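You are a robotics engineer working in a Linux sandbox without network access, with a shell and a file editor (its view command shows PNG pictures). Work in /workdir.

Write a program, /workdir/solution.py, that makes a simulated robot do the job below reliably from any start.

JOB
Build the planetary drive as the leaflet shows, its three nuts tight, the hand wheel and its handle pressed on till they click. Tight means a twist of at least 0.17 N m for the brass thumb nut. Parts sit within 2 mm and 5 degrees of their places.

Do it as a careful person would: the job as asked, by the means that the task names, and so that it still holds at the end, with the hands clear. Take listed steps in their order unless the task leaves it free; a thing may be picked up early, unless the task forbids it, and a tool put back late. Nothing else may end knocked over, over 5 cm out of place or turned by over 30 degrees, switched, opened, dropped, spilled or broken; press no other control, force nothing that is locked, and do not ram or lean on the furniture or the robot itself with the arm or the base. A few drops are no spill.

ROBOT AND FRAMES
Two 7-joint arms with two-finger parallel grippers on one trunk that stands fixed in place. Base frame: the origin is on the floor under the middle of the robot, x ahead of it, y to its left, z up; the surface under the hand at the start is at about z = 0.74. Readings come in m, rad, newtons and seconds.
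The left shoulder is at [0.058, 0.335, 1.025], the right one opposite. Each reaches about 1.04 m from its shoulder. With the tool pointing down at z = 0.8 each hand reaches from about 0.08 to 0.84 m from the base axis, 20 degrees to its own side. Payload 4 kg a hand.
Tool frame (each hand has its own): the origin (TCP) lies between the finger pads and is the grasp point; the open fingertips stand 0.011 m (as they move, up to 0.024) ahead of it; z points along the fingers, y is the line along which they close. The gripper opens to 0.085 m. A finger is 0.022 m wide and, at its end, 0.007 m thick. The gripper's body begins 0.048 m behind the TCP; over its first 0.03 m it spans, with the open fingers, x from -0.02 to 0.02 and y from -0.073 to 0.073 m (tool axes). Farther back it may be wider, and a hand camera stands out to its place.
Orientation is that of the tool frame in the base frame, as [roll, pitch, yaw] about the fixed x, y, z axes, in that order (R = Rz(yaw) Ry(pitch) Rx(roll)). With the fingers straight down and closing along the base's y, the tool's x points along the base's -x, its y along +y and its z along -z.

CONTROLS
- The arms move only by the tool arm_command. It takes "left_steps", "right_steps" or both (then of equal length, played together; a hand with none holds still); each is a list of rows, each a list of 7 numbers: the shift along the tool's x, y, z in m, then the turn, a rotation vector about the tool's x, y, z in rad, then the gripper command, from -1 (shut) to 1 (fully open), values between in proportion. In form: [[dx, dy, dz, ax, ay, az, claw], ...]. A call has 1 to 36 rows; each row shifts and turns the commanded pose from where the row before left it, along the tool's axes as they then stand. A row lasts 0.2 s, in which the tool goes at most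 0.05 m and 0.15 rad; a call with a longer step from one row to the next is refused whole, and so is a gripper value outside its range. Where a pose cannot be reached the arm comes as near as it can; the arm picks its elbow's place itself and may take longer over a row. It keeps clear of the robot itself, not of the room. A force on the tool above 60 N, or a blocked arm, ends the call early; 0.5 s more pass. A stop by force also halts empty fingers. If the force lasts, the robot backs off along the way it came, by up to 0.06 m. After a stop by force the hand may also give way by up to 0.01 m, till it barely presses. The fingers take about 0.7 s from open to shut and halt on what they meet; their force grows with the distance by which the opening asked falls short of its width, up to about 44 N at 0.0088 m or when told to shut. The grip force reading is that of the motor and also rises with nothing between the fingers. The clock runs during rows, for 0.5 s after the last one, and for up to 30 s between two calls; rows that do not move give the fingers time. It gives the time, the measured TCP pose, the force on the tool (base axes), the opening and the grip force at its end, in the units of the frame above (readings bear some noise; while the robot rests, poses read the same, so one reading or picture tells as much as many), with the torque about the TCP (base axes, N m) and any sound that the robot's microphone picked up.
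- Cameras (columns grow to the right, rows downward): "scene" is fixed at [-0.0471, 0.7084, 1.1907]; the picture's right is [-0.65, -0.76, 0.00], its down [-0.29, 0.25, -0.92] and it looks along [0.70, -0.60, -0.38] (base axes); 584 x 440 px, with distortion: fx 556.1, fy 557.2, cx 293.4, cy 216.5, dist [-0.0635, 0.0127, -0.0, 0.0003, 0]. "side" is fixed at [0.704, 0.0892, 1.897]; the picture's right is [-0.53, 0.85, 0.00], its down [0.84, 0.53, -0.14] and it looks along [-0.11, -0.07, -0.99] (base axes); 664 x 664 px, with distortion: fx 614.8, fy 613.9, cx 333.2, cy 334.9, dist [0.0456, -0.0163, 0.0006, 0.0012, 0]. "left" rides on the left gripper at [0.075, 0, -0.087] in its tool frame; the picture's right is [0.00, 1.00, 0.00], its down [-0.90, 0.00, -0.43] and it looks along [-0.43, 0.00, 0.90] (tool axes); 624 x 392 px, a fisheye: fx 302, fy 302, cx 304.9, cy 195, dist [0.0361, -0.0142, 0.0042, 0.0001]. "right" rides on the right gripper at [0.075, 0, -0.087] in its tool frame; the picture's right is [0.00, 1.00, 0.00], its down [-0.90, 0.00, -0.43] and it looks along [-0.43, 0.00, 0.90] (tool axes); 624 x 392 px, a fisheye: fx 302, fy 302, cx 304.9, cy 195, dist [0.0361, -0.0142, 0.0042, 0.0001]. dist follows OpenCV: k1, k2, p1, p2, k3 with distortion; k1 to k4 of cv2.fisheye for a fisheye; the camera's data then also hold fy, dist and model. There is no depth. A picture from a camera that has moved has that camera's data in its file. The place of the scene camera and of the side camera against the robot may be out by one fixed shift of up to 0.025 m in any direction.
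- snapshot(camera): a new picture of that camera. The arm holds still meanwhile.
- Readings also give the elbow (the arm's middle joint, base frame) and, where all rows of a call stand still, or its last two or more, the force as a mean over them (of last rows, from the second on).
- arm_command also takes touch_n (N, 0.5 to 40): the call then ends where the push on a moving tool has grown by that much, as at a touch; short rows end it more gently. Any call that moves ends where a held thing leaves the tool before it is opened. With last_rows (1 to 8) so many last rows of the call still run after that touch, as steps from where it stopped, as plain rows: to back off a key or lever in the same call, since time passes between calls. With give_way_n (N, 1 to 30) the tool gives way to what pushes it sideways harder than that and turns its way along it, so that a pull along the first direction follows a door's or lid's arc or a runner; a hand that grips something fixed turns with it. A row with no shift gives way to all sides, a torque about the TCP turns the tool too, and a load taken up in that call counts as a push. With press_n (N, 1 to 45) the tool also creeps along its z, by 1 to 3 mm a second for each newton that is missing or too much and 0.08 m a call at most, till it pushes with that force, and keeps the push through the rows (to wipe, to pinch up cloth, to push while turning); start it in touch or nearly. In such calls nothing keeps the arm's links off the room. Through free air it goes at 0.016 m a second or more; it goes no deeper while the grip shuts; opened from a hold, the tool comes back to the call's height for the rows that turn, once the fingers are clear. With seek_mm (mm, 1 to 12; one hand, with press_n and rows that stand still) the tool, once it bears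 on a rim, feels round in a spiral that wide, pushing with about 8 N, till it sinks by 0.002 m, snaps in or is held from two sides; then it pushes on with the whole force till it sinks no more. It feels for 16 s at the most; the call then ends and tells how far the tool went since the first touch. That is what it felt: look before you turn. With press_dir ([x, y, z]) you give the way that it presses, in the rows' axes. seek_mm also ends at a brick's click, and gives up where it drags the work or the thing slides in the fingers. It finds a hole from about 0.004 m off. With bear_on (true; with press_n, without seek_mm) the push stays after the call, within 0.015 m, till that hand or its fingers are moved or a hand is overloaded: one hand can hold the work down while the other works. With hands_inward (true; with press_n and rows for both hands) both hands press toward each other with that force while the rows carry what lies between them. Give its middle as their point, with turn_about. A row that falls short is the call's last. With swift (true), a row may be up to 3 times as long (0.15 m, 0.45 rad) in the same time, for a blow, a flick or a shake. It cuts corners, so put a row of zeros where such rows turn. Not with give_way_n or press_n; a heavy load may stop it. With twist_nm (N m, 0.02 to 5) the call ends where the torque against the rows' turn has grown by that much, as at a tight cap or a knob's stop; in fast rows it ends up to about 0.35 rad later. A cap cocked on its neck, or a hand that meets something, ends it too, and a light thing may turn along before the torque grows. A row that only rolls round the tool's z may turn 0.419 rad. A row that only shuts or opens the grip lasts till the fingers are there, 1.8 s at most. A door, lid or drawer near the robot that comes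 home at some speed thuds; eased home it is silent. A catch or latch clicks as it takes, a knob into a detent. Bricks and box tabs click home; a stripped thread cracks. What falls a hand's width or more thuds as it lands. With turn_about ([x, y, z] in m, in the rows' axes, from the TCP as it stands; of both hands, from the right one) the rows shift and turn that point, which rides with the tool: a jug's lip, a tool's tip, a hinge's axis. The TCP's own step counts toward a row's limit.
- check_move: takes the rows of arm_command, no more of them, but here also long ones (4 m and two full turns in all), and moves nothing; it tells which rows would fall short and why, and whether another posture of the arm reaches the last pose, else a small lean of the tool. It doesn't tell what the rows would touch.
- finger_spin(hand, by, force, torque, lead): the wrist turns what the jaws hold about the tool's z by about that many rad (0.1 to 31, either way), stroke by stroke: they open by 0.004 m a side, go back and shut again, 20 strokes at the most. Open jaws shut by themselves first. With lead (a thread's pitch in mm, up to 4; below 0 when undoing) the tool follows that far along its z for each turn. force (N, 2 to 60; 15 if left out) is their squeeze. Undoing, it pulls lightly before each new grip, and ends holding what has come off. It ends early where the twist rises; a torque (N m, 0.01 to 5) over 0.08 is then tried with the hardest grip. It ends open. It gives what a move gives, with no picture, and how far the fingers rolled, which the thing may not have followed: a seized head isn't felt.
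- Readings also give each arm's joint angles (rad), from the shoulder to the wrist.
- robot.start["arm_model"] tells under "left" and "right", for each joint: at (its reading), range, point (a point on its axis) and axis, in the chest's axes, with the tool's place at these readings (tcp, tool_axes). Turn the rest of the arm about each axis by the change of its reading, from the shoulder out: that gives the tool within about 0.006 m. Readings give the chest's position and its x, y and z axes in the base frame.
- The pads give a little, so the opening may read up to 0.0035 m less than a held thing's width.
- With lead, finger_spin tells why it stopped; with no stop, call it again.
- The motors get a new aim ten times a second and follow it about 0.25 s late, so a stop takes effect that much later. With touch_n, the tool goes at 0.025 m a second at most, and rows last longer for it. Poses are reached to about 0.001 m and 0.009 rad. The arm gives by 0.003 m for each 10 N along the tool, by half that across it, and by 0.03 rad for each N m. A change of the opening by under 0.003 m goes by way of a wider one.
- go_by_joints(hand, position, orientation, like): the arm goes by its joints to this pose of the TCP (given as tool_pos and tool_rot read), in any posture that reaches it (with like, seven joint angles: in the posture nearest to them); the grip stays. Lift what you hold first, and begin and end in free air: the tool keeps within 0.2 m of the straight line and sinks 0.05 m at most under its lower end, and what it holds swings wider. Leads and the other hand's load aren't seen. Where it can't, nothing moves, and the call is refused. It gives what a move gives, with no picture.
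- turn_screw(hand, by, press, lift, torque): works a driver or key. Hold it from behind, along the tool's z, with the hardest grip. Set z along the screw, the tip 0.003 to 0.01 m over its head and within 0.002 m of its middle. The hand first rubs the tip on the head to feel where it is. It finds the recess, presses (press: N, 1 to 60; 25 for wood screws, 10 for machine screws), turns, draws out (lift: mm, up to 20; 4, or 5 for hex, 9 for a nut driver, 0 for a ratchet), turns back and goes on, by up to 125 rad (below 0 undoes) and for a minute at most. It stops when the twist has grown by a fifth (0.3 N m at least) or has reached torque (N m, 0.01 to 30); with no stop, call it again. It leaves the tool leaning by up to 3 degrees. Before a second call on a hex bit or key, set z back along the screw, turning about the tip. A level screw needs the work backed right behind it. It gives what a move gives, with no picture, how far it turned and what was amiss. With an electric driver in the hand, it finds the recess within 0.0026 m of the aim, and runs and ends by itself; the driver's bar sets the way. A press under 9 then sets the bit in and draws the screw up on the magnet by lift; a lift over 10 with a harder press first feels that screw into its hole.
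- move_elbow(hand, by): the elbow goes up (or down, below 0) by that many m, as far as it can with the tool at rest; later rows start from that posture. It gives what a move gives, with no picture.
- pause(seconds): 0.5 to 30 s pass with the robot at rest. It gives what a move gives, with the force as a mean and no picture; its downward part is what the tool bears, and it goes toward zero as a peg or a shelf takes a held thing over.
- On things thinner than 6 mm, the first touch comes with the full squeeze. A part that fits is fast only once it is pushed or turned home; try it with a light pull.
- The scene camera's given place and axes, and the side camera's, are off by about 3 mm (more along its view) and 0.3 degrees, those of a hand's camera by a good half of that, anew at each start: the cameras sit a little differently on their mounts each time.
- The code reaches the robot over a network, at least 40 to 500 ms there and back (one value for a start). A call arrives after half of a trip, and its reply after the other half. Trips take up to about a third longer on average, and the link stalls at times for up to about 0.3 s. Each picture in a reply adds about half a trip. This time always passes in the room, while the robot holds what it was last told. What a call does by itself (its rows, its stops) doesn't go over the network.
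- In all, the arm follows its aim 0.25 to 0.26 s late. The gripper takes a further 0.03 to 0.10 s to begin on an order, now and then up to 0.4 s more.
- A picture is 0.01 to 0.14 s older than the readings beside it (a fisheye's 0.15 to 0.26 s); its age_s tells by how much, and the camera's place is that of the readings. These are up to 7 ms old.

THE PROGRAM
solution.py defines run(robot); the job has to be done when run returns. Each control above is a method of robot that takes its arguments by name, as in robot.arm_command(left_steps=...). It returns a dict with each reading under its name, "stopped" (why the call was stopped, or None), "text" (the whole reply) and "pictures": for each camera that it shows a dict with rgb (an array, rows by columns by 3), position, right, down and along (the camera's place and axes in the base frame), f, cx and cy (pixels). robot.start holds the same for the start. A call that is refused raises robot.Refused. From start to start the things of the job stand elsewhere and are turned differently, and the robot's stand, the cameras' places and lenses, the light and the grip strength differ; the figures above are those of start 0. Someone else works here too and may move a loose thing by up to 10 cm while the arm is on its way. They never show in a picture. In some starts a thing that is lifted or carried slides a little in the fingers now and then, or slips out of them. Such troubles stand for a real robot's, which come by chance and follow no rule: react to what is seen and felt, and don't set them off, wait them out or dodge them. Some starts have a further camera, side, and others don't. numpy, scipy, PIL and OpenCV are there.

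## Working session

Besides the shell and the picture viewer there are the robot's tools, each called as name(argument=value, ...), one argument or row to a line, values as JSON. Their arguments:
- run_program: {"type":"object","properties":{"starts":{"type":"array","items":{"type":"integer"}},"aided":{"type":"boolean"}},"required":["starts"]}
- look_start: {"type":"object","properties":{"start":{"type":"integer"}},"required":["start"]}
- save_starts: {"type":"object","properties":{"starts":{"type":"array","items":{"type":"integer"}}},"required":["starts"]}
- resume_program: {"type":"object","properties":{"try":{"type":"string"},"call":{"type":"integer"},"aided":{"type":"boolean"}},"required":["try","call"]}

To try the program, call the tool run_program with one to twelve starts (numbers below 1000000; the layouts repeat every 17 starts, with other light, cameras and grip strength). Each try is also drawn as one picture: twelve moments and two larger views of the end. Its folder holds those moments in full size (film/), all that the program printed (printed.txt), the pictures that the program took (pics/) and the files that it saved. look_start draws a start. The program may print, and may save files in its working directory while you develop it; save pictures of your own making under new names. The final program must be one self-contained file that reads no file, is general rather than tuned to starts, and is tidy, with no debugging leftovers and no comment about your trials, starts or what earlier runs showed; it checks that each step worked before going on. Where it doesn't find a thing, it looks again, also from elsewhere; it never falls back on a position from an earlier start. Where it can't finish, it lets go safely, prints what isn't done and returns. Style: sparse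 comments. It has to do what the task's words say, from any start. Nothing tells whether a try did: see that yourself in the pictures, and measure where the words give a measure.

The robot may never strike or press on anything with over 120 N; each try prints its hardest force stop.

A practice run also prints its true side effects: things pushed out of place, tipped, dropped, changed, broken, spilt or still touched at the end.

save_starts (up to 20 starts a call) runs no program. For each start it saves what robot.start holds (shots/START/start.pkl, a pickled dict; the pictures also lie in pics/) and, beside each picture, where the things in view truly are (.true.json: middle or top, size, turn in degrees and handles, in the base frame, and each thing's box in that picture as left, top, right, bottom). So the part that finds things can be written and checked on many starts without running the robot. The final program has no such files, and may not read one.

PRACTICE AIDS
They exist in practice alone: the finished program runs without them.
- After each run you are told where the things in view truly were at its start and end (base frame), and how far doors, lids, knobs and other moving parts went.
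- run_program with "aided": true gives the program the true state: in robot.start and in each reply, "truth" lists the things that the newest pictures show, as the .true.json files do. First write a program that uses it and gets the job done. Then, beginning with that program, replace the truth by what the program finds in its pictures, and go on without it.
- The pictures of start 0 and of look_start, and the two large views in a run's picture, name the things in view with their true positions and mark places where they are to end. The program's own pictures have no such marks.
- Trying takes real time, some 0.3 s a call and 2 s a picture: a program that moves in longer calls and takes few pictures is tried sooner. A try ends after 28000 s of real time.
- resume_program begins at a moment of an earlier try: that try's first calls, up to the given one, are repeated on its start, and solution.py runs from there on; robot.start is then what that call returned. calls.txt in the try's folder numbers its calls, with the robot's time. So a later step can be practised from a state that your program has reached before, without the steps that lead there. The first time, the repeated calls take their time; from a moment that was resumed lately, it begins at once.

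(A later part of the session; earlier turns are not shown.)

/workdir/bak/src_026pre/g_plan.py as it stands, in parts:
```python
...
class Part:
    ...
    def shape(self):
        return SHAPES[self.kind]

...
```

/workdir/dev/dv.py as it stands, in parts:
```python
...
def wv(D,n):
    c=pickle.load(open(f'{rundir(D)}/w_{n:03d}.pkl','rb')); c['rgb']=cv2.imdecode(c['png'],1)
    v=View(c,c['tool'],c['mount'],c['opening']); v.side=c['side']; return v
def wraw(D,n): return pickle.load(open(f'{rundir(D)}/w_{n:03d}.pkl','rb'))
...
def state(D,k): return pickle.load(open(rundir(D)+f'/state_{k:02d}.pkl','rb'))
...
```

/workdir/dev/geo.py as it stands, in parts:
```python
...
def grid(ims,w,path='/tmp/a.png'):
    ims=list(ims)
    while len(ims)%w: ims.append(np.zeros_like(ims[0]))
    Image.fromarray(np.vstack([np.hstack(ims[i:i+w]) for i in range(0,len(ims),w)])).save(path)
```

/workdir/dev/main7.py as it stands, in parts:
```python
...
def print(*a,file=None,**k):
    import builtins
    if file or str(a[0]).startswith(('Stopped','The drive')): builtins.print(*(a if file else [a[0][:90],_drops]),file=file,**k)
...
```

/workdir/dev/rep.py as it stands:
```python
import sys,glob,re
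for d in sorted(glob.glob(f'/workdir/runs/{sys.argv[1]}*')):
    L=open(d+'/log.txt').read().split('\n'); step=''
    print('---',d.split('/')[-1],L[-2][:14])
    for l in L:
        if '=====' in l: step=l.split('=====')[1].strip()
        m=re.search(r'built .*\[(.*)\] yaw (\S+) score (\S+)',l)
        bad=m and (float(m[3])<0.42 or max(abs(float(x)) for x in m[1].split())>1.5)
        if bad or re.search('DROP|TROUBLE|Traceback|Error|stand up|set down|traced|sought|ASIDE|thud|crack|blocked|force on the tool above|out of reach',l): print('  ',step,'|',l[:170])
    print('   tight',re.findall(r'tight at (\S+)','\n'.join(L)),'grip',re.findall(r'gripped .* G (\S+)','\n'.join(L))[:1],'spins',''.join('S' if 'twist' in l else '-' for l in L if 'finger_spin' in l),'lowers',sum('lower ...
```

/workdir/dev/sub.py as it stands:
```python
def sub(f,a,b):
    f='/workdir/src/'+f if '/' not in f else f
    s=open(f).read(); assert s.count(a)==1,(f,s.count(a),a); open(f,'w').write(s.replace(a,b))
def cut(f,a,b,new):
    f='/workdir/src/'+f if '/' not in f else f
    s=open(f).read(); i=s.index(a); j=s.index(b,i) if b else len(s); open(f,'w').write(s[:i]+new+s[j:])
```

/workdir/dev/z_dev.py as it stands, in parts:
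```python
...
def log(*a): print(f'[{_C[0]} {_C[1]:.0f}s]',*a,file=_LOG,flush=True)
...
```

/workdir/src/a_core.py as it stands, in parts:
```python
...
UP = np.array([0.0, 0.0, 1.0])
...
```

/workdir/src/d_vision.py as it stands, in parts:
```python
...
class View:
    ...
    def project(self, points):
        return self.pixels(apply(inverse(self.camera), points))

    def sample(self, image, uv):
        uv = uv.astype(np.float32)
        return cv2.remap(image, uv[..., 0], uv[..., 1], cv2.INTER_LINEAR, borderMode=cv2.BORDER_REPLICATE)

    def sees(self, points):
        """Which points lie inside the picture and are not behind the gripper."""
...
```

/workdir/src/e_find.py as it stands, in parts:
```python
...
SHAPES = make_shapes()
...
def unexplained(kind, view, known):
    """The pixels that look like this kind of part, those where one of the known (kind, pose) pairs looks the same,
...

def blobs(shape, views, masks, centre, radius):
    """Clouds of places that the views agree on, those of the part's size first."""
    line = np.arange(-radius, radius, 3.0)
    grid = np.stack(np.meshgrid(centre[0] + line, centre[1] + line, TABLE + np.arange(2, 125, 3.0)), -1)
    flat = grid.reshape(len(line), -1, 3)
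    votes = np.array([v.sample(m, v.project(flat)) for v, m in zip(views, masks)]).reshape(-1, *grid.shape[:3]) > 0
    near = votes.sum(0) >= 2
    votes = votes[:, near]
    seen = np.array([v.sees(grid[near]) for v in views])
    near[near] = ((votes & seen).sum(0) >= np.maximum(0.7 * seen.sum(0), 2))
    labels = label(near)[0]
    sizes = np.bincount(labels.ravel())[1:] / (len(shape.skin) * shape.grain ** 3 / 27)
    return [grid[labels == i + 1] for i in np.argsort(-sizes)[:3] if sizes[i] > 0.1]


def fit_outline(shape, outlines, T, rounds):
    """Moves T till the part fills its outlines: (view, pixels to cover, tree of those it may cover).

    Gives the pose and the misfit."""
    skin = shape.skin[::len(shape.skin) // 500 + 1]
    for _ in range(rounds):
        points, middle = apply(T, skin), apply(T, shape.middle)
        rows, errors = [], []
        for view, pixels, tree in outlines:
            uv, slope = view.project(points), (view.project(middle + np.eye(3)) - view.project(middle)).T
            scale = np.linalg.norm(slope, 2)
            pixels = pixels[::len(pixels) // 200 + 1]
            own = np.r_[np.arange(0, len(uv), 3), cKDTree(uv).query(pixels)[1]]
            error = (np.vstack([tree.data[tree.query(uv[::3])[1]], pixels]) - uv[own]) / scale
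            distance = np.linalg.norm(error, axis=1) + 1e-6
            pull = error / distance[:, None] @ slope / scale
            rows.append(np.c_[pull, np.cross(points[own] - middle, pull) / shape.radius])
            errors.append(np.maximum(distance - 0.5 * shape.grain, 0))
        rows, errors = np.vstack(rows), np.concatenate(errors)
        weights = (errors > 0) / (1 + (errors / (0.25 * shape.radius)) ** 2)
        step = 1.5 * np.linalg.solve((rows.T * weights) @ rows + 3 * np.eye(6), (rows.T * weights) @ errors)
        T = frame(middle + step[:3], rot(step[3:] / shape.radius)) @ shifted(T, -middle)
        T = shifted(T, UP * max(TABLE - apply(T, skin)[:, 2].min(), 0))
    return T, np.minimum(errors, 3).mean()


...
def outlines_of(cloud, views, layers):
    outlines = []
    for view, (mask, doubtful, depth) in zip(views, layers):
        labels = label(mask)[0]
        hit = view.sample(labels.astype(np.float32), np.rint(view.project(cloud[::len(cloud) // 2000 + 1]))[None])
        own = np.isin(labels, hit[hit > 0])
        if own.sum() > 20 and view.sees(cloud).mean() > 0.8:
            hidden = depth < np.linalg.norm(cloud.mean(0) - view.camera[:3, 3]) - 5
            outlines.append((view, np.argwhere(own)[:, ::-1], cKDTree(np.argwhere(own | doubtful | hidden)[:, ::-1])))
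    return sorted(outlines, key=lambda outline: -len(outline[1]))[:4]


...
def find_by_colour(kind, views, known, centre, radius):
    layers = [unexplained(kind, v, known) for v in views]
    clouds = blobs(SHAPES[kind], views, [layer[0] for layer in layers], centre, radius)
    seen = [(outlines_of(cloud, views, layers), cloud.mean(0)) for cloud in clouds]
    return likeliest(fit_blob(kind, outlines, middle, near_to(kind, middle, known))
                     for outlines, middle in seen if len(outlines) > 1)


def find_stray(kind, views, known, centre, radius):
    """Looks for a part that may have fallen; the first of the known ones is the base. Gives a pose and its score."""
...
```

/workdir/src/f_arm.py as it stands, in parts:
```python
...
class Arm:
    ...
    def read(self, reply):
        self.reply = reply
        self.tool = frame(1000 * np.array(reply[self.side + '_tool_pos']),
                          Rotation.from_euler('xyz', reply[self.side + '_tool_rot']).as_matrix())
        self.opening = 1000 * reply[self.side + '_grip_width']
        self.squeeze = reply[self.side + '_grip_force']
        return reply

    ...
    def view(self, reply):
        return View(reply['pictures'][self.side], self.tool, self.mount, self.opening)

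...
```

```bash
cd /workdir; cp bak/final_041.py solution.py; python dev/rep.py 042 | grep -v "provoked\|thud\|set down" | cut -c1-150 | sed 's/  */ /g'
```

```text
--- 042_start119 [395 637s] ===
 0 bearing | [49 97s] DROP bearing [ -0. 1. 109.]
 0 bearing | [58 110s] built bearing [-1.4 -1.51 0.19] yaw 0.0 score 0.15
 0 bearing | [66 130s] traced bearing score 0.65 at [544.2 40.4 739.6] tilt 1
 3 planet | [127 222s] DROP planet [-31. 39. 109.]
 3 planet | [136 236s] built planet [ 0.65 0.28 -2.71] yaw 5.3 score 0.17
 3 planet | [144 257s] traced planet score 0.54 at [505.5 35.1 758.1] tilt 138
 3 planet | [147 257s] stand up planet left [506. 35. 758.] tilt 138 wound 4.3 lean 30 width 33
 3 planet | [174 305s] traced planet score 0.54 at [513.9 -44.5 739.3] tilt 0
 12 bridge | [343 546s] DROP bridge [ 1. 82. 119.]
 12 bridge | [351 559s] built bridge [-1.18 -0.09 -0.49] yaw -1.0 score 0.21
 12 bridge | [359 582s] traced bridge score 0.47 at [690.8 155.4 742.8] tilt 5
 tight [] grip ['35.4'] spins lowers 15
--- 042_start120 [576 947s] ===
 3 planet | [101 160s] DROP planet [-41. 12. 107.]
 3 planet | [110 175s] built planet [ 0.1 0.97 -1.66] yaw 6.0 score 0.17
 3 planet | [118 194s] traced planet score 0.58 at [561.1 -1.3 779.8] tilt 1
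 3 planet | [123 194s] stand up planet left [561. -1. 780.] tilt 1 wound 4.5 lean 0 width 16
 3 planet | [150 240s] traced planet score 0.61 at [454.4 -18. 739.7] tilt 0
 5 planet | [200 312s] TROUBLE the planet is not where it was
 5 planet | [217 342s] traced planet score 0.56 at [ 697.5 -336. 740.8] tilt 0
 8 planet | [287 429s] built planet [-1.63 0.01 0.42] yaw 0.0 score 0.57
 9 planet | [297 443s] DROP planet [ -1. -38. 109.]
 9 planet | [306 459s] built planet [-1.32 -0.96 -0.71] yaw -0.5 score 0.21
 9 planet | [314 480s] traced planet score 0.38 at [609.4 -51.1 793. ] tilt 98
 9 planet | [316 480s] stand up planet right [629. 16. 795.] tilt 0 wound 0.3 lean 0 width 16
 9 planet | [343 547s] traced planet score 0.59 at [456.2 -20.6 740.3] tilt 0
 9 planet | [360 586s] traced planet score 0.37 at [609.5 -51.3 793.5] tilt 98
 9 planet | [362 586s] stand up ring right [615. -10. 795.] tilt 0 wound 0.4 lean 0 width 18
 9 planet | [389 660s] traced ring score 0.47 at [436.5 121.7 740.3] tilt 0
 9 planet | [406 700s] traced planet score 0.38 at [603.3 -50. 783.9] tilt 90
 9 planet | [411 700s] stand up planet right [603. -50. 784.] tilt 90 wound 2.6 lean 3 width 33.62032150493576
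 9 planet | [439 766s] traced planet score 0.55 at [490.7 -98.5 740.2] tilt 1
 tight [] grip ['21.6'] spins lowers 17
--- 042_start122 
 0 bearing | [47 94s] DROP bearing [ -1. 1. 109.]
 0 bearing | [56 107s] built bearing [-1.84 -1.22 0.17] yaw 0.0 score 0.16
 0 bearing | [64 128s] traced bearing score 0.75 at [583.8 -42.1 748. ] tilt 0
 0 bearing | [66 128s] stand up bearing right [584. -42. 748.] tilt 0 wound 2.1 lean 12 width 26
 0 bearing | [93 187s] traced bearing score 0.75 at [414.5 -19.6 740.5] tilt 1
 2 ring | [144 269s] DROP ring [-32. 58. 109.]
 2 ring | [161 302s] traced ring score 0.60 at [575.2 54.5 746.2] tilt 5
 2 ring | [166 302s] stand up ring left [575. 54. 746.] tilt 5 wound 4.6 lean 0 width 18
 2 ring | [193 365s] traced ring score 0.61 at [375.7 122.4 739.9] tilt 0
 5 planet | [268 489s] DROP planet [ 3. -38. 108.]
 5 planet | [277 504s] built planet [-0.39 -0.68 0.23] yaw -6.8 score 0.21
 5 planet | [285 525s] traced planet score 0.44 at [601.6 -44.9 762.5] tilt 57
 5 planet | [288 525s] stand up planet right [629. 16. 770.] tilt 0 wound 5.0 lean 0 width 16
 5 planet | [318 597s] traced planet score 0.37 at [435.6 4.2 759.5] tilt 1
 5 planet | [335 641s] traced planet score 0.44 at [598.5 -47.2 764.9] tilt 90
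 5 planet | [340 641s] stand up planet right [436. 4. 760.] tilt 1 wound 4.9 lean 0 width 33
 5 planet | [344 654s] TROUBLE the fingers met something over the planet
 5 planet | [361 691s] traced planet score 0.40 at [435.7 3.9 759.4] tilt 1
 5 planet | [364 691s] stand up planet right [586. -11. 770.] tilt 0 wound 4.2 lean 0 width 16
 5 planet | [369 721s] TROUBLE the planet is not between the fingers
 5 planet | [386 759s] traced planet score 0.46 at [598.8 -46.6 764.9] tilt 87
 5 planet | [394 781s] traced planet score 0.42 at [436. 4.1 759.4] tilt 1
 5 planet | [402 802s] traced planet score 0.39 at [474.3 38.4 759.4] tilt 0
 5 planet | [406 802s] stand up ring right [615. -10. 770.] tilt 0 wound 4.6 lean 0 width 18
 5 planet | [433 878s] traced ring score 0.59 at [308.9 81.7 740.1] tilt 0
 5 planet | [450 919s] traced planet score 0.47 at [598.6 -47.3 764.8] tilt 90
 5 planet | [458 938s] traced planet score 0.38 at [474.4 38.7 759.4] tilt 1
 5 planet | [459 938s] stand up planet right [436. 4. 759.] tilt 1 wound 0.2 lean 0 width 33
 5 planet | [487 994s] traced planet score 0.62 at [353.7 -79. 740.1] tilt 1
 5 planet | [493 994s] stand up planet right [599. -47. 765.] tilt 90 wound 2.5 lean 18 width 33
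 5 planet | [521 1052s] traced planet score 0.60 at [509.5 123.8 740.4] tilt 1
 5 planet | [529 1071s] traced planet score 0.46 at [457.8 43.3 756.8] tilt 90
 5 planet | [540 1088s] stand up planet right [458. 43. 757.] tilt 90 wound 4.5 lean 48 width 33
 5 planet | [568 1142s] traced planet score 0.51 at [474.7 49.5 747.6] tilt 26
 5 planet | [569 1142s] stand up planet right [475. 50. 748.] tilt 26 wound 2.8 lean 12 width 33
 5 planet | [596 1194s] traced planet score 0.48 at [476. 40.3 750.7] tilt 37
 5 planet | [597 1194s] stand up planet right [476. 40. 751.] tilt 37 wound 2.8 lean 18 width 33
 5 planet | [624 1247s] traced planet score 0.51 at [476.6 43. 748.5] tilt 27
 5 planet | [625 1247s] stand up planet right [477. 43. 749.] tilt 27 wound 2.9 lean 12 width 33
 5 planet | [652 1299s] traced planet score 0.50 at [475.4 40.1 748.5] tilt 28
 5 planet | [653 1299s] stand up planet right [475. 40. 749.] tilt 28 wound 2.6 lean 12 width 33
 5 planet | [680 1351s] traced planet score 0.56 at [474.4 39.7 740.4] tilt 0
 3 planet | [722 1407s] built planet [-0.04 0.76 -0.47] yaw -0.1 score 0.25
 3 planet | [722 1407s] TROUBLE the planet is not seated
 3 planet | [730 1422s] built planet [ 0.52 1.62 -1.75] yaw -0.6 score 0.27
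 3 planet | [738 1441s] traced planet score 0.53 at [628.4 14.9 752.8] tilt 14
 3 planet | [742 1441s] stand up planet right [628. 15. 753.] tilt 14 wound 2.6 lean 15 width 32.76234159416583
 3 planet | [746 1462s] TROUBLE the fingers met something over the planet
 3 planet | [763 1499s] traced planet score 0.53 at [628.3 14.7 752.9] tilt 15
 3 planet | [767 1499s] stand up planet right [628. 15. 753.] tilt 15 wound 2.6 lean 15 width 32.92568329719268
 3 planet | [794 1559s] traced planet score 0.59 at [374.8 59.6 740.3] tilt 0
 3 planet | [821 1607s] built planet [-0.32 -0.22 -0.07] yaw 4.9 score 0.27
 3 planet | [821 1607s] TROUBLE the planet is not seated
 3 planet | [829 1621s] built planet [-0.59 0.89 -1.32] yaw 1.0 score 0.23
 3 planet | [837 1642s] traced planet score 0.56 at [628.8 16.2 748.1] tilt 1
 3 planet | [840 1642s] stand up planet right [629. 16. 748.] tilt 1 wound 2.6 lean 24 width 15.470411152674956
 3 planet | [847 1671s] TROUBLE the planet is not between the fingers
 3 planet | [864 1712s] traced planet score 0.55 at [637.7 23.7 748.3] tilt 1
 3 planet | [866 1712s] stand up planet right [638. 24. 748.] tilt 1 wound 4.8 lean 12 width 29.029355524404764
 3 planet | [870 1736s] TROUBLE the fingers met something over the planet
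 3 planet | [887 1774s] traced planet score 0.51 at [637.5 23.6 758.9] tilt 178
 3 planet | [888 1774s] stand up planet right [637. 24. 759.] tilt 178 wound 1.9 lean 6 width 31.68665049766105
 3 planet | [892 1804s] TROUBLE the fingers met something over the planet
 3 planet | [909 1843s] traced planet score 0.31 at [637.4 26.3 755.6] tilt 70
 3 planet | [914 1843s] stand up ring right [615. -10. 770.] tilt 0 wound 0.1 lean 0 width 18
 3 planet | [941 1924s] traced ring score 0.57 at [454.3 173.6 740. ] tilt 0
 3 planet | [958 1968s] traced planet score 0.61 at [637.6 23.4 748.3] tilt 1
 3 planet | [962 1968s] stand up planet right [638. 23. 748.] tilt 1 wound 0.3 lean 6 width 33
 3 planet | [989 2025s] traced planet score 0.52 at [476.2 -60.3 740.1] tilt 1
 3 planet | [998 2042s] built pulley carrier [-0.54 0.47 -1.69] yaw -1.3 score 0.09
 3 planet | [998 2042s] traced pulley carrier score 0.07 at [508.7 -19.4 780.3] tilt 122
 6 sun carrier | [1107 2195s] DROP sun carrier [-14. -12. 108.]
 6 sun carrier | [1115 2209s] built sun carrier [-0.04 0.34 -1.89] yaw 1.9 score 0.26
 6 sun carrier | [1123 2232s] traced sun carrier score 0.55 at [597.4 -26. 778.4] tilt 39
 6 sun carrier | [1125 2232s] stand up sun carrier right [597. -26. 778.] tilt 39 wound 4.0 lean 6 width 10
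 6 sun carrier | [1152 2284s] traced sun carrier score 0.51 at [474.8 100.6 739.8] tilt 0
 7 ring | [1190 2346s] DROP ring [ 2. 8. 109.]
 7 ring | [1199 2362s] built ring [-0.21 0.71 -1.27] yaw 0.7 score 0.19
 7 ring | [1199 2362s] traced ring score 0.00 False
 7 ring | [1218 2410s] TROUBLE no ring in sight
 7 ring | [1226 2425s] traced ring score 0.00 False
 7 ring | [1246 2458s] TROUBLE no ring in sight
 7 ring | [1254 2472s] traced ring score 0.00 False
 7 ring | [1283 2523s] traced ring score 0.00 False
 7 ring | [1283 2523s] TROUBLE no ring in sight
 7 ring | [1291 2546s] built ring [-0.41 0.26 -1.08] yaw 0.2 score 0.21
 7 ring | [1299 2583s] traced ring score 0.57 at [621.6 5.9 818.3] tilt 20
 7 ring | [1303 2583s] stand up ring left [622. 6. 818.] tilt 20 wound 3.3 lean 12 width 18
 7 ring | [1330 2637s] traced ring score 0.60 at [475.8 160.2 740.1] tilt 0
 9 planet | [1386 2725s] DROP planet [-37. 10. 109.]
 9 planet | [1395 2742s] built planet [ 0.18 0.25 -0.31] yaw -0.9 score 0.25
 9 planet | [1403 2765s] traced planet score 0.55 at [566.8 2.3 805.7] tilt 0
 9 planet | [1413 2765s] stand up planet left [567. 2. 806.] tilt 0 wound 0.1 lean 0 width 16
 9 planet | [1440 2821s] traced planet score 0.56 at [474.6 40.5 740.3] tilt 0
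 12 bridge | [1530 2964s] DROP bridge [-53. 46. 119.]
 12 bridge | [1538 2976s] built bridge [-0.48 0.07 0.66] yaw -0.6 score 0.23
 12 bridge | [1546 3000s] traced bridge score 0.56 at [552.3 40.8 772.2] tilt 51
 12 bridge | [1550 3000s] stand up bridge left [552. 41. 772.] tilt 51 wound 4.3 lean 18 width 14
 12 bridge | [1555 3015s] TROUBLE the bridge is not between the fingers
 12 bridge | [1573 3056s] traced bridge score 0.55 at [552.4 40.8 771.8] tilt 51
 12 bridge | [1589 3099s] traced bridge score 0.54 at [552.3 40.7 772.1] tilt 51
 12 bridge | [1591 3099s] stand up bridge left [552. 41. 772.] tilt 51 wound 4.3 lean 18 width 14
 12 bridge | [1596 3113s] TROUBLE the bridge is not between the fingers
 12 bridge | [1614 3152s] traced bridge score 0.54 at [552.4 40.8 772.3] tilt 51
 12 bridge | [1630 3195s] traced bridge score 0.56 at [552.4 40.9 772. ] tilt 51
 12 bridge | [1632 3195s] stand up bridge left [552. 41. 772.] tilt 51 wound 4.3 lean 18 width 14
 12 bridge | [1637 3209s] TROUBLE the bridge is not between the fingers
 12 bridge | [1655 3250s] traced bridge score 0.56 at [552.6 40.4 772.3] tilt 52
 12 bridge | [1671 3291s] traced bridge score 0.56 at [552.6 40.6 772.4] tilt 51
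 12 bridge | [1675 3291s] stand up bridge left [553. 41. 772.] tilt 51 wound 4.3 lean 18 width 14
 12 bridge | [1680 3305s] TROUBLE the bridge is not between the fingers
 12 bridge | [1698 3343s] traced bridge score 0.54 at [552.9 39.5 772.5] tilt 52
 12 bridge | [1714 3384s] traced bridge score 0.55 at [553. 39.7 772.5] tilt 52
 12 bridge | [1716 3384s] stand up bridge left [553. 40. 773.] tilt 52 wound 4.3 lean 18 width 14
 12 bridge | [1721 3398s] TROUBLE the bridge is not between the fingers
 12 bridge | [1739 3438s] traced bridge score 0.56 at [553.3 39.1 773. ] tilt 53
 12 bridge | [1755 3479s] traced bridge score 0.56 at [553.4 39.2 772.6] tilt 53
 12 bridge | [1757 3479s] stand up bridge left [553. 39. 773.] tilt 53 wound 4.3 lean 18 width 14
 12 bridge | [1762 3493s] TROUBLE the bridge is not between the fingers
 12 bridge | [1780 3530s] traced bridge score 0.56 at [553.4 38.6 772.9] tilt 53
 12 bridge | [1796 3569s] traced bridge score 0.56 at [553.4 38.3 773.2] tilt 53
 12 bridge | [1798 3569s] stand up bridge left [553. 38. 773.] tilt 53 wound 4.3 lean 18 width 14
 12 bridge | [1803 3582s] TROUBLE the bridge is not between the fingers
 12 bridge | [1803 3582s] Traceback (most recent call last):
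 tight [] grip ['22.9'] spins lowers 22
--- 042_start123 [742 1448s] ==
 1 pulley carrier | [70 147s] DROP pulley carrier [ -2. -2. 110.]
 1 pulley carrier | [78 162s] built pulley carrier [-1.29 -0.84 0.44] yaw -0.4 score 0.15
 1 pulley carrier | [86 183s] traced pulley carrier score 0.50 at [589.6 100.2 753.6] tilt 15
 1 pulley carrier | [88 183s] stand up pulley carrier left [590. 100. 754.] tilt 15 wound 3.1 lean 12 width 10
 1 pulley carrier | [116 245s] traced pulley carrier score 0.45 at [474.4 -39. 740.9] tilt 1
 2 ring | [154 311s] DROP ring [ 16. 71. 110.]
 2 ring | [171 348s] traced ring score 0.59 at [663. 185.1 745.8] tilt 4
 2 ring | [176 348s] stand up ring left [663. 185. 746.] tilt 4 wound 4.7 lean 0 width 18
 2 ring | [203 418s] traced ring score 0.62 at [317.2 -38.5 740.9] tilt 0
 2 ring | [212 440s] built pulley carrier [ 0.37 -0.75 1.82] yaw -0.0 score 0.61
 9 planet | [349 663s] DROP planet [-30. -39. 106.]
 9 planet | [358 680s] built planet [-1. -1.06 -1.3 ] yaw 2.3 score 0.19
 9 planet | [358 680s] traced planet score 0.00 False
 9 planet | [396 764s] traced planet score 0.36 at [ 866. -279.4 755.6] tilt 89
 9 planet | [397 764s] stand up planet right [ 866. -279. 756.] tilt 89 wound 0.1 lean 30 width 18.774464293986455
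 9 planet | [424 829s] traced planet score 0.43 at [451.7 91. 756.8] tilt 91
 9 planet | [427 829s] stand up planet right [452. 91. 757.] tilt 91 wound 3.4 lean 18 width 33
 9 planet | [454 890s] traced planet score 0.57 at [457.5 97.6 740.2] tilt 1
 10 planet | [482 935s] DROP planet [ 24. -43. 87.]
 10 planet | [491 952s] built planet [ 0.48 -0.13 -0.23] yaw 0.1 score 0.21
 10 planet | [499 976s] traced planet score 0.55 at [640.5 43.7 806. ] tilt 0
 10 planet | [508 976s] stand up planet right [641. 44. 806.] tilt 0 wound 4.8 lean 0 width 16
 10 planet | [536 1038s] traced planet score 0.58 at [454.3 99.8 740.4] tilt 1
 11 sun | [569 1103s] DROP sun [ -4. -48. 108.]
 11 sun | [577 1118s] built sun [ 0.22 0.96 -1.41] yaw 1.7 score 0.22
 11 sun | [585 1144s] traced sun score 0.46 at [563.8 -52.3 759.5] tilt 108
 11 sun | [586 1144s] stand up sun right [564. -52. 760.] tilt 108 wound 3.9 lean 30 width 33
 11 sun | [613 1203s] traced sun score 0.42 at [454.1 99.7 740. ] tilt 0
 13 bearing | [661 1286s] DROP bearing [-13. -14. 119.]
 13 bearing | [670 1304s] built bearing [ 0.47 -0.65 -1.68] yaw 0.0 score 0.29
 13 bearing | [678 1324s] traced bearing score 0.67 at [590.7 90.2 821.7] tilt 44
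 13 bearing | [681 1324s] stand up bearing left [591. 90. 822.] tilt 44 wound 0.4 lean 15 width 25.77166150426939
 13 bearing | [708 1392s] traced bearing score 0.75 at [454.6 98.9 740.3] tilt 0
 tight [] grip ['27.9'] spins lowers 15
--- 042_start124 [781 1320s] ==
 0 bearing | [49 90s] DROP bearing [ -5. -10. 110.]
 0 bearing | [58 102s] built bearing [-1.96 -1.07 -0.55] yaw 0.0 score 0.17
 0 bearing | [66 124s] traced bearing score 0.42 at [590.7 -12.3 759.8] tilt 89
 0 bearing | [67 124s] stand up bearing left [591. -12. 760.] tilt 89 wound 4.0 lean 54 width 26
 0 bearing | [97 189s] traced bearing score 0.73 at [413.2 37. 740.5] tilt 1
 0 bearing | [114 219s] TROUBLE the left hand was stopped: stopped in row 9 (left hand): the held thing left the tool; the commanded pose is now the
 0 bearing | [123 233s] built bearing [ 0.8 -0.99 -0.25] yaw 0.0 score 0.16
 0 bearing | [131 252s] traced bearing score 0.70 at [496.2 -31.3 740.6] tilt 1
 2 ring | [167 298s] TROUBLE the ring is not where it was
 2 ring | [184 328s] traced ring score 0.51 at [774. 230.4 740.5] tilt 0
 4 planet | [232 395s] DROP planet [-32. 18. 107.]
 4 planet | [241 412s] built planet [-1.51 0.33 -0.52] yaw -1.8 score 0.18
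 4 planet | [249 432s] traced planet score 0.53 at [529.4 -27.4 759.6] tilt 137
 4 planet | [250 432s] stand up planet left [529. -27. 760.] tilt 137 wound 0.8 lean 42 width 33
 4 planet | [277 480s] traced planet score 0.57 at [415.5 7.1 740.6] tilt 1
 5 planet | [302 516s] DROP planet [-43. -16. 108.]
 5 planet | [311 531s] built planet [ 0.63 -2.13 -1.14] yaw 2.5 score 0.18
 5 planet | [319 552s] traced planet score 0.60 at [525.6 -67.4 759.1] tilt 179
 5 planet | [321 552s] stand up planet left [526. -67. 759.] tilt 179 wound 1.0 lean 48 width 33
 5 planet | [349 606s] traced planet score 0.57 at [391.7 -37.1 759.6] tilt 137
 5 planet | [350 606s] stand up planet left [392. -37. 760.] tilt 137 wound 1.8 lean 60 width 33
 5 planet | [377 655s] traced planet score 0.59 at [415.9 -5.5 740.6] tilt 1
 8 planet | [440 752s] DROP planet [ 9. -33. 95.]
 8 planet | [449 765s] built planet [-0.68 -0.46 -0.93] yaw -0.0 score 0.19
 8 planet | [457 787s] traced planet score 0.54 at [ 633.2 -185.3 739.1] tilt 0
 9 planet | [484 822s] DROP planet [ 3. -34. 110.]
 9 planet | [494 837s] built planet [-1.17 -0.79 -0.1 ] yaw -4.6 score 0.23
 9 planet | [502 860s] traced planet score 0.55 at [629.3 -56.4 805. ] tilt 0
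 9 planet | [508 860s] stand up planet right [629. -56. 805.] tilt 0 wound 4.6 lean 0 width 16
 9 planet | [535 909s] traced planet score 0.57 at [414.9 0.1 739.1] tilt 1
 10 planet | [572 968s] DROP planet [ 37. -27. 108.]
 10 planet | [581 984s] built planet [ 0.53 -0.37 -1.39] yaw 3.9 score 0.21
 10 planet | [589 1005s] traced planet score 0.52 at [659.4 -35.9 804.3] tilt 0
 10 planet | [592 1005s] stand up planet right [659. -36. 804.] tilt 0 wound 3.1 lean 6 width 33
 10 planet | [619 1060s] traced planet score 0.56 at [413. 0.2 739.2] tilt 1
 12 bridge | [685 1159s] DROP bridge [ -4. 48. 121.]
 12 bridge | [693 1171s] built bridge [ 0.08 -0.26 0.65] yaw 0.1 score 0.20
 12 bridge | [701 1195s] traced bridge score 0.51 at [630.7 91.8 766.8] tilt 40
 12 bridge | [703 1195s] stand up bridge left [631. 92. 767.] tilt 40 wound 5.0 lean 18 width 14
 12 bridge | [730 1246s] traced bridge score 0.62 at [373.9 39.2 740.5] tilt 0
 13 bearing | [777 1314s] built bearing [ 0.05 -0.12 1.86] yaw 0.0 score 0.78
 tight [] grip ['25.9'] spins lowers 15
--- 042_start126 [753 1452s] ==
 2 ring | [91 161s] DROP ring [ 6. 19. 109.]
 2 ring | [100 176s] built ring [-0.34 0.17 -0.02] yaw -0.3 score 0.12
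 2 ring | [108 200s] traced ring score 0.54 at [656.6 150.2 754.2] tilt 15
 2 ring | [110 200s] stand up ring left [657. 150. 754.] tilt 15 wound 4.4 lean 12 width 18
 2 ring | [137 256s] traced ring score 0.61 at [356. 160.6 740.2] tilt 0
 4 planet | [192 352s] TROUBLE the left hand was stopped: stopped in row 10 (left hand): the held thing left the tool; the commanded pose is now the
 4 planet | [202 371s] built planet [-1.84 -0.44 1.02] yaw 1.0 score 0.21
 4 planet | [210 391s] traced planet score 0.59 at [552.6 -53.2 740.5] tilt 1
 7 ring | [269 479s] DROP ring [-29. 8. 108.]
 7 ring | [278 496s] built ring [ 0.25 -0.55 -1.82] yaw 0.0 score 0.19
 7 ring | [286 532s] traced ring score 0.57 at [555.5 96.6 773.7] tilt 37
 7 ring | [287 532s] stand up ring left [556. 97. 774.] tilt 37 wound 0.6 lean 18 width 18
 7 ring | [314 598s] traced ring score 0.61 at [413.8 102.3 740.3] tilt 0
 8 planet | [351 668s] DROP planet [ 30. -23. 98.]
 8 planet | [360 686s] built planet [ 0.46 1.61 -1.7 ] yaw 0.1 score 0.26
 8 planet | [368 710s] traced planet score 0.60 at [644.5 59.6 805.9] tilt 15
 8 planet | [369 710s] stand up planet left [644. 60. 806.] tilt 15 wound 2.7 lean 12 width 16
 8 planet | [396 766s] traced planet score 0.57 at [454.2 102.4 740.4] tilt 1
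 9 planet | [432 832s] DROP planet [-26. -40. 109.]
 9 planet | [441 850s] built planet [-1.13 -0.38 -0.52] yaw -3.6 score 0.24
 9 planet | [441 850s] traced planet score 0.00 False
 10 planet | [476 924s] TROUBLE no planet in sight
 10 planet | [484 941s] built planet [-0.03 -0.02 0. ] yaw -3.7 score 0.23
 10 planet | [484 941s] traced planet score 0.00 False
 10 planet | [519 1014s] traced planet score 0.47 at [ 909.7 -194. 756.5] tilt 89
 10 planet | [521 1014s] stand up planet right [ 910. -194. 756.] tilt 89 wound 3.1 lean 33 width 18.904869551703428
 10 planet | [548 1077s] traced planet score 0.48 at [451. 93.7 756.4] tilt 90
 10 planet | [550 1077s] stand up planet left [451. 94. 756.] tilt 90 wound 1.6 lean 48 width 33
 10 planet | [579 1140s] traced planet score 0.61 at [453.8 100.8 740.6] tilt 1
 11 sun | [611 1193s] DROP sun [ -2. -11. 108.]
 11 sun | [619 1206s] built sun [ 0.56 0.07 -0.27] yaw -0.5 score 0.21
 11 sun | [627 1232s] traced sun score 0.40 at [601.5 66.6 802.2] tilt 60
 11 sun | [629 1232s] stand up sun right [601. 67. 802.] tilt 60 wound 4.5 lean 30 width 10
 11 sun | [656 1290s] traced sun score 0.49 at [455.7 100.2 739.9] tilt 0
 tight [] grip ['36.9'] spins lowers 14
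```

```bash
cd /workdir; L=runs/042_start122/log.txt; grep -n "gripped" $L | tail -7 | cut -c1-120; echo; awk '/^\[1190 /,/^\[1303 /' $L | grep -v "seen " | cut -c1-150 | grep -v "look" | head -40; awk '/^\[1190 /,/^\[1303 /' $L | grep look | cut -c1-40 | tr '\n' ' ' | sed 's/  */ /g' | cut -c1-1500; echo; awk '/^\[288 /,/^\[335 /' $L | grep -v "seen \|stray\|(look" | cut -c1-200
```

```text
2037:[1555 3015s]   gripped 17.7 err [ 0.   0.3 -0.8] F [0.  0.6 0.2] G 23.0
2092:[1596 3113s]   gripped 17.5 err [-0.   0.7  0.3] F [-0.2 -0.2  0.5] G 23.0
2147:[1637 3209s]   gripped 17.8 err [ 0.1  0.1 -0.3] F [0.3 0.6 0.3] G 23.0
2204:[1680 3305s]   gripped 17.5 err [-0.5 -0.7  0.8] F [-0.7  0.2  0.2] G 22.1
2259:[1721 3398s]   gripped 17.8 err [-0.7 -0.7 -0.8] F [-0.6  0.1  0.3] G 22.9
2314:[1762 3493s]   gripped 17.7 err [ 0.5  0.4 -0.1] F [0.1 0.8 0.2] G 22.8
2369:[1803 3582s]   gripped 17.6 err [-0.1 -0.8 -0.1] F [ 0.5  0.8 -0.2] G 22.8

[1190 2346s] DROP ring [  2.   8. 109.]
[1190 2346s] TROUBLE provoked
[1199 2362s]   carrier by -0.6 to -16.0 score 0.47
[1199 2362s]   built ring [-0.21  0.71 -1.27] yaw 0.7 score 0.19
[1199 2362s]     stray ring misfit 1.03 tilt 32 at [617.   6. 801.] low 17.6 score 0.18
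[1199 2362s]     stray ring misfit 1.13 tilt 95 at [590.   9. 811.] low -2.5 score 0.19
[1199 2362s]     stray ring misfit 1.17 tilt 60 at [602.   4. 801.] low 1.0 score 0.19
[1199 2362s]     stray ring misfit 1.27 tilt 91 at [592.   2. 812.] low 14.7 score 0.15
[1199 2362s]     stray ring misfit 1.60 tilt 1 at [615.   4. 803.] low 55.2 score 0.18
[1199 2362s]     stray ring misfit 1.82 tilt 6 at [619.   5. 749.] low -3.7 score 0.18
[1199 2362s]     stray ring misfit 1.72 tilt 179 at [617.   3. 803.] low 44.5 score 0.18
[1199 2362s]     stray ring misfit 1.95 tilt 177 at [616.   4. 753.] low -7.8 score 0.18
[1199 2362s]   traced ring score 0.00 False
[1199 2362s] ring 0.00(610,118) 0.00(581,58) 0.00(656,115) 0.00(736,6)
[1218 2410s] ring 
[1218 2410s] STATE 07 call 1218
[1218 2410s] ===== 7 ring
[1218 2410s] TROUBLE no ring in sight
[1226 2425s]   traced ring score 0.00 False
[1226 2425s] ring 
[1246 2458s] ring 
[1246 2458s] STATE 07 call 1246
[1246 2458s] ===== 7 ring
[1246 2458s] TROUBLE no ring in sight
[1254 2472s]   traced ring score 0.00 False
[1254 2472s] ring 
[1274 2505s] ring 0.00(646,65)
[1283 2523s]     stray ring misfit 1.10 tilt 125 at [630.  25. 824.] low 35.3 score 0.18
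[1283 2523s]     stray ring misfit 1.12 tilt 60 at [629.  23. 825.] low 30.6 score 0.18
[1283 2523s]     stray ring misfit 1.14 tilt 98 at [630.  34. 829.] low 22.2 score 0.18
[1283 2523s]     stray ring misfit 1.29 tilt 76 at [631.  27. 828.] low 32.5 score 0.19
[1283 2523s]     stray ring misfit 1.82 tilt 2 at [628.  26. 824.] low 74.8 score 0.16
[1283 2523s]     stray ring misfit 2.22 tilt 2 at [631.  23. 747.] low -2.2 score 0.15
[1283 2523s]     stray ring misfit 1.62 tilt 179 at [625.  24. 823.] low 64.0 score 0.18
[1283 2523s]     stray ring misfit 2.20 tilt 179 at [628.  21. 759.] low 0.7 score 0.16
[1283 2523s]     stray ring misfit 0.83 tilt 67 at [626.  34. 803.] low 8.5 score 0.17
[1283 2523s]     stray ring misfit 1.02 tilt 116 at [625.  30. 804.] low 4.4 score 0.18
[1283 2523s]     stray ring misfit 2.09 tilt 2 at [629.  31. 800.] low 50.8 score 0.17
[1283 2523s]     stray ring misfit 1.96 tilt 3 at [627.  33. 743.] low -6.6 score 0.14
[1283 2523s]     stray ring misfit 2.09 tilt 178 at [626.  33. 804.] low 44.4 score 0.17
[1193 2350s] (look 347 right) [ 0.1 [1195 2354s] (look 348 right) [ 0.2 [1197 2358s] (look 349 right) [ 0.4 [1199 2362s] (look 350 right) [ 0.5 [1201 2387s] (look 351 right) [-0.7 [1203 2389s] (look 352 right) [-0.4 [1205 2390s] (look 353 right) [-0.3 [1207 2392s] (look 354 right) [-0.1 [1212 2404s] (look 355 left) [-0.2 0 [1214 2406s] (look 356 left) [-0.1 0 [1216 2408s] (look 357 left) [-0.1 0 [1218 2410s] (look 358 left) [ 0. 0 [1220 2414s] (look 359 left) [ 0. 1 [1222 2417s] (look 360 left) [ 0.1 1 [1224 2421s] (look 361 left) [ 0.1 1 [1226 2425s] (look 362 left) [ 0.2 1 [1230 2437s] (look 363 left) [-0.3 0 [1232 2439s] (look 364 left) [-0.2 0 [1234 2441s] (look 365 left) [-0.2 0 [1236 2443s] (look 366 left) [-0. 1 [1240 2452s] (look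 367 right) [-0.7 [1242 2454s] (look 368 right) [-0.5 [1244 2456s] (look 369 right) [-0.4 [1246 2458s] (look 370 right) [-0.2 [1248 2460s] (look 371 right) [-0.1 [1250 2464s] (look 372 right) [-0.1 [1252 2468s] (look 373 right) [-0.1 [1254 2472s] (look 374 right) [-0. [1257 2483s] (look 375 right) [-0.5 [1259 2485s] (look 376 right) [-0.4 [1261 2487s] (look 377 right) [-0.4 [1263 2489s] (look 378 right) [-0.1 [1268 2499s] (look 379 left) [-0.8 0 [1270 2501s] (look 380 left) [-0.5 0 [1272 2503s] (look 381 left) [-0.4 0 [1274 2505s] (look 382 left) [-0.2 1 [1277 2511s] (look 383 left) [ 0.2 1 [1279 2515s] (look 384 left) [ 0.2 1 [1281 2519s] (look 385 left) [ 0.3 1 [1283 2523s] (look 386 left) [ 0.4 1 [1285 2536s] (look 387 left) [ 0.4 1 [1287 2

[288 525s]    ! check_move ['every row is in reach']
[288 525s] stand up planet right [629.  16. 770.] tilt 0 wound 5.0 lean 0 width 16
[295 556s]   gripped 16.3 err [ 0.5 -0.3  1. ] F [0.  0.7 1.1] G 22.8
[297 557s]    ! check_move ['every row is in reach']
[297 557s] set down at [475.  40. 740.] needed -0 limit 58 wound 4.9
[300 563s]    ! arm_command ['stopped in row 1 (right hand): touch']
[300 563s]   down [-0.   1.  17.4] stopped in row 1 (right hand): the force on the tool changed by as much as was asked; the commanded pose now lies on the row's line, as far along as the tool got [0.
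[318 597s]   traced planet score 0.37 at [435.6   4.2 759.5] tilt 1
[327 620s]   carrier by -15.5 to 1.0 score 0.12
```

```bash
cd /workdir; python - <<'E'
import glob,re,collections
for d in sorted(glob.glob('runs/042_*')):
    L=open(d+'/log.txt').read().split('\n'); out=[]
    for i,l in enumerate(L):
        if 'carrier by' in l and all('(look' in x for x in L[i-4:i] if '!' not in x):
            out.append(re.sub(r'\[(\d+) \d+s\]\s+carrier by (\S+) to (\S+) score',r'\1:\2>\3',l)+(' P'+L[i+1].split('planets')[1] if 'planets' in L[i+1] else ''))
    print(d[-3:],' | '.join(out))
    # verification scores
    v=[re.sub(r'\[(\d+) \d+s\]\s+built (\D+) \[(.*)\] yaw \S+ score',r'\1 \2',l) for i,l in enumerate(L) if '  built ' in l and ('seen' in L[i-1] or 'built' in L[i-1])]
    print('    ',' | '.join(v))
E
```

```text
119 136:-0.0>0.4 0.58 | 351:-2.5>-2.6 0.33 P [0.59 0.55 0.54]
     359 sun 0.45
120 110:0.0>-0.0 0.61 | 159:-0.1>-0.1 0.62 | 306:2.7>0.9 0.49 | 352:-0.5>0.4 0.44 | 398:0.4>0.8 0.48 | 448:0.1>0.8 0.44
     159 ring 0.68 | 448 sun carrier 0.44
122 202:0.4>0.5 0.61 | 277:-1.4>1.0 0.54 | 327:-15.5>1.0 0.12 | 378:1.3>1.0 0.11 | 442:0.5>1.0 0.11 | 538:-0.6>1.0 0.07 | 730:-1.7>1.0 0.15 | 755:-0.8>1.0 0.16 | 803:-0.5>1.0 0.09 | 829:1.1>1.0 0.17 | 856:0.3>1.0 0.14 | 879:0.3>1.0 0.14 | 901:-0.3>1.0 0.14 | 950:-3.0>1.0 0.12 | 998:-2.7>1.0 0.08 | 1115:-2.5>-3.8 0.34 P [0.63 0.47 0.41] | 1161:-0.1>-3.4 0.55 P [0.63 0.62 0.63] | 1199:-0.6>-16.0 0.47 | 1291:0.1>-16.0 0.58 | 1339:-0.2>-16.1 0.59 | 1395:-0.3>-17.1 0.54 | 1449:0.0>-17.0 0.55 | 1538:-0.4>-0.3 0.47 P [0.62 0.59 0.62] | 1565:-0.4>-0.5 0.48 P [0.64 0.6  0.62] | 1581:0.4>0.3 0.47 P [0.58 0.61 0.61] | 1606:0.2>0.1 0.45 P [0.64 0.59 0.61] | 1622:0.1>0.0 0.47 P [0.58 0.6  0.6 ] | 1647:-0.3>-0.4 0.48 P [0.64 0.61 0.62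] | 1663:0.4>0.3 0.48 P [0.6  0.61 0.6 ] | 1690:-0.8>-0.9 0.44 P [0.63 0.58 0.64] | 1706:0.2>0.1 0.48 P [0.58 0.58 0.57] | 1731:-0.3>-0.4 0.44 P [0.62 0.59 0.61] | 1747:0.2>0.1 0.49 P [0.58 0.59 0.59] | 1772:-0.1>-0.2 0.45 P [0.62 0.59 0.64] | 1788:-0.2>-0.3 0.49 P [0.58 0.59 0.58]
     202 pulley carrier 0.62 | 803 ring 0.65 | 998 pulley carrier 0.09 | 1161 planet 0.63 | 1161 planet 0.63 | 1161 planet 0.63 | 1339 sun carrier 0.59 | 1449 planet 0.58
123 212:0.1>-0.0 0.53 | 358:-0.1>0.1 0.52 | 491:0.5>-0.0 0.46 | 545:-0.2>-0.2 0.51 | 577:-1.3>-1.2 0.46 P [0.53 0.56 0.56]
     126 bearing 0.79 | 212 pulley carrier 0.61 | 545 planet 0.56
124 241:-0.0>-1.1 0.59 | 311:-0.9>-0.3 0.56 | 449:0.1>-2.7 0.51 | 494:0.2>-2.0 0.47 | 544:0.2>-1.8 0.50 | 581:-0.9>-2.7 0.47 | 628:-0.1>-2.8 0.49 | 693:1.7>1.4 0.44 P [0.59 0.59 0.59] | 739:-0.4>-0.6 0.47 P [0.56 0.56 0.57]
     457 ring 0.56 | 544 planet 0.52 | 628 planet 0.55 | 628 planet 0.57 | 739 sun 0.42
126 100:-7.8>-7.9 0.29 | 146:5.2>-2.8 0.60 | 202:-0.1>-3.7 0.62 | 278:3.2>-12.6 0.47 | 323:-2.6>-15.3 0.58 | 360:0.0>-15.3 0.57 | 406:-0.9>-16.1 0.57 | 441:-0.2>-17.3 0.55 | 484:-0.4>-19.2 0.54 | 619:1.4>-18.2 0.44 P [0.6  0.52 0.54] | 665:-0.1>-20.0 0.50 P [0.61 0.58 0.61]
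     146 pulley carrier 0.62 | 210 planet 0.66 | 323 sun carrier 0.58 | 406 ring 0.62 | 665 planet 0.61 | 665 planet 0.58 | 665 planet 0.61
```

```bash
cd /workdir; cat > /tmp/t9.py <<'E'
exec(open('/workdir/dev/case.py').read())
np.set_printoptions(suppress=True)
D='042_start122'; kind='ring'
V=[wv(D,n) for n in(347,348,349,350)]; known=wraw(D,351)['parts']; known=known[-1:]+known[:-1]+[('leaflet',state(D,0)['leaflet'])]; base=known[0][1]
layers=[unexplained(kind,v,known) for v in V]
clouds=blobs(SHAPES[kind],V,[l[0] for l in layers],base[:3,3],140); print([(len(c),c.mean(0).round()) for c in clouds])
O=outlines_of(clouds[0],V,layers)
rows=[]
for v,(m,d,_) in zip(V,layers):
    uv=v.project(base[None,:3,3]+50*UP)[0].astype(int); y0=min(max(uv[1]-140,0),392-280); sl=np.s_[y0:y0+280,uv[0]-140:uv[0]+140]
    own=np.zeros_like(m)
    for o in O:
        if o[0] is v: own[o[1][:,1],o[1][:,0]]=255
    rows.append(np.vstack([v.rgb[sl][...,::-1],np.dstack([m*255,d*255,own]).astype(np.uint8)[sl]]))
cv2.imwrite('/tmp/a.png',np.hstack(rows))
E
python /tmp/t9.py
```

```text
[(4466, array([637.,  51., 808.])), (322, array([578.,   0., 841.]))]
```

View /tmp/a.png

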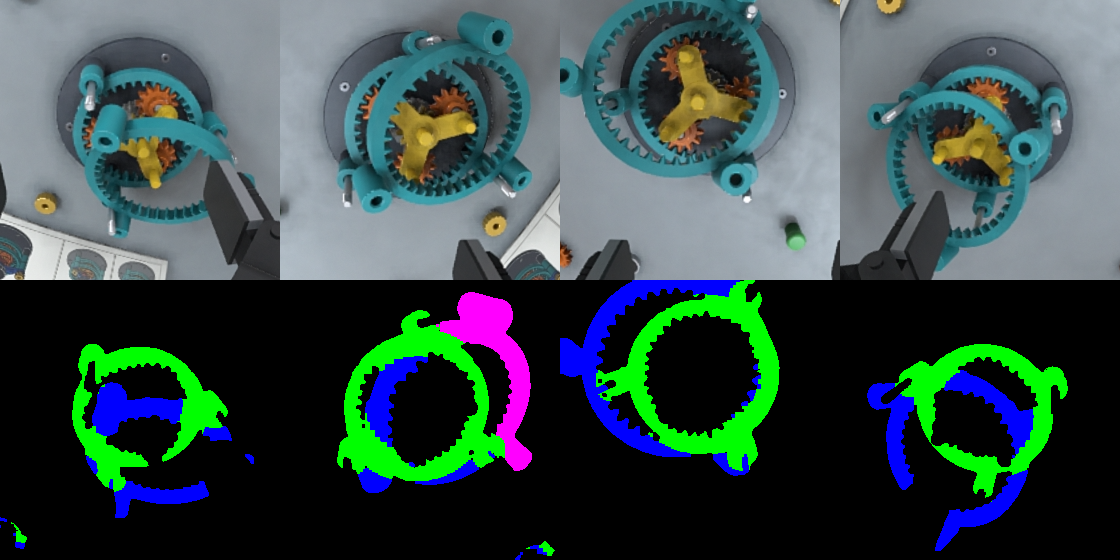

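```bash
cd /workdir; python - <<'E'
import sys; sys.path.insert(0,'dev')
from sub import *
sub('e_find.py','def blobs(shape, views, masks, centre, radius):','def blobs(shape, views, layers, centre, radius):')
sub('e_find.py','''    votes = np.array([v.sample(m, v.project(flat)) for v, m in zip(views, masks)]).reshape(-1, *grid.shape[:3]) > 0
    near = votes.sum(0) >= 2
    votes = votes[:, near]
    seen = np.array([v.sees(grid[near]) for v in views])
    near[near] = ((votes & seen).sum(0) >= np.maximum(0.7 * seen.sum(0), 2))
''','''    marks = [v.sample(np.dstack(layer[:2]).astype(np.uint8), v.project(flat)) for v, layer in zip(views, layers)]
    votes, doubts = np.moveaxis(np.reshape(marks, (-1, *grid.shape[:3], 2)) > 0, -1, 0)
    near = votes.sum(0) >= 2
    seen = np.array([v.sees(grid[near]) for v in views]) & ~doubts[:, near]
    near[near] = (votes[:, near] & seen).sum(0) >= np.maximum(0.7 * seen.sum(0), 2)
''')
sub('e_find.py','blobs(SHAPES[kind], views, [layer[0] for layer in layers], centre, radius)','blobs(SHAPES[kind], views, layers, centre, radius)')
sub('e_find.py','view.sees(cloud).mean() > 0.8','view.sees(cloud).mean() > 0.6')
sub('e_find.py','''            own = np.r_[np.arange(0, len(uv), 3), cKDTree(uv).query(pixels)[1]]
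            error = (np.vstack([tree.data[tree.query(uv[::3])[1]], pixels]) - uv[own]) / scale
''','''            shown = 3 * np.flatnonzero(view.sees(points[::3]))
            own = np.r_[shown, cKDTree(uv).query(pixels)[1]]
            error = (np.vstack([tree.data[tree.query(uv[shown])[1]], pixels]) - uv[own]) / scale
''')
E
cat > /tmp/t9.py <<'E'
exec(open('/workdir/dev/case.py').read())
import time
np.set_printoptions(suppress=True)
D='042_start122'; kind='ring'
for ns in ((347,348,349,350),(383,384,385,386)):
    V=[wv(D,n) for n in ns]; known=wraw(D,351)['parts']; known=known[-1:]+known[:-1]+[('leaflet',state(D,0)['leaflet'])]; base=known[0][1]
    layers=[unexplained(kind,v,known) for v in V]
    clouds=blobs(SHAPES[kind],V,layers,base[:3,3],140); print([(len(c),c.mean(0).round(),len(outlines_of(c,V,layers))) for c in clouds])
    t=time.time(); print(find_stray(kind,V,known,base[:3,3],140)[1],time.time()-t)
E
python /tmp/t9.py
```

```text
[(6350, array([625.,  30., 814.]), 2)]
    stray ring misfit 0.20 tilt 20 at [623.   5. 826.] low 55.3 score 0.63
    stray ring misfit 0.41 tilt 162 at [624.   5. 830.] low 50.8 score 0.26
    stray ring misfit 0.39 tilt 5 at [621.   6. 828.] low 74.2 score 0.24
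    stray ring misfit 2.00 tilt 5 at [623.   8. 744.] low -7.6 score 0.19
    stray ring misfit 0.95 tilt 174 at [624.   4. 827.] low 62.7 score 0.19
    stray ring misfit 1.86 tilt 177 at [622.   7. 758.] low -2.1 score 0.20
0.5677250030419857 3.6860013008117676
[(4204, array([613.,  11., 826.]), 4)]
    stray ring misfit 0.25 tilt 20 at [622.   5. 825.] low 54.6 score 0.68
    stray ring misfit 0.35 tilt 160 at [626.   3. 830.] low 49.9 score 0.35
    stray ring misfit 0.47 tilt 4 at [623.   5. 826.] low 74.8 score 0.24
    stray ring misfit 2.24 tilt 3 at [623.   6. 745.] low -5.0 score 0.21
    stray ring misfit 0.96 tilt 175 at [625.   5. 825.] low 63.0 score 0.21
    stray ring misfit 2.15 tilt 178 at [623.   6. 755.] low -4.7 score 0.18
0.6024666985999436 5.803424835205078
```

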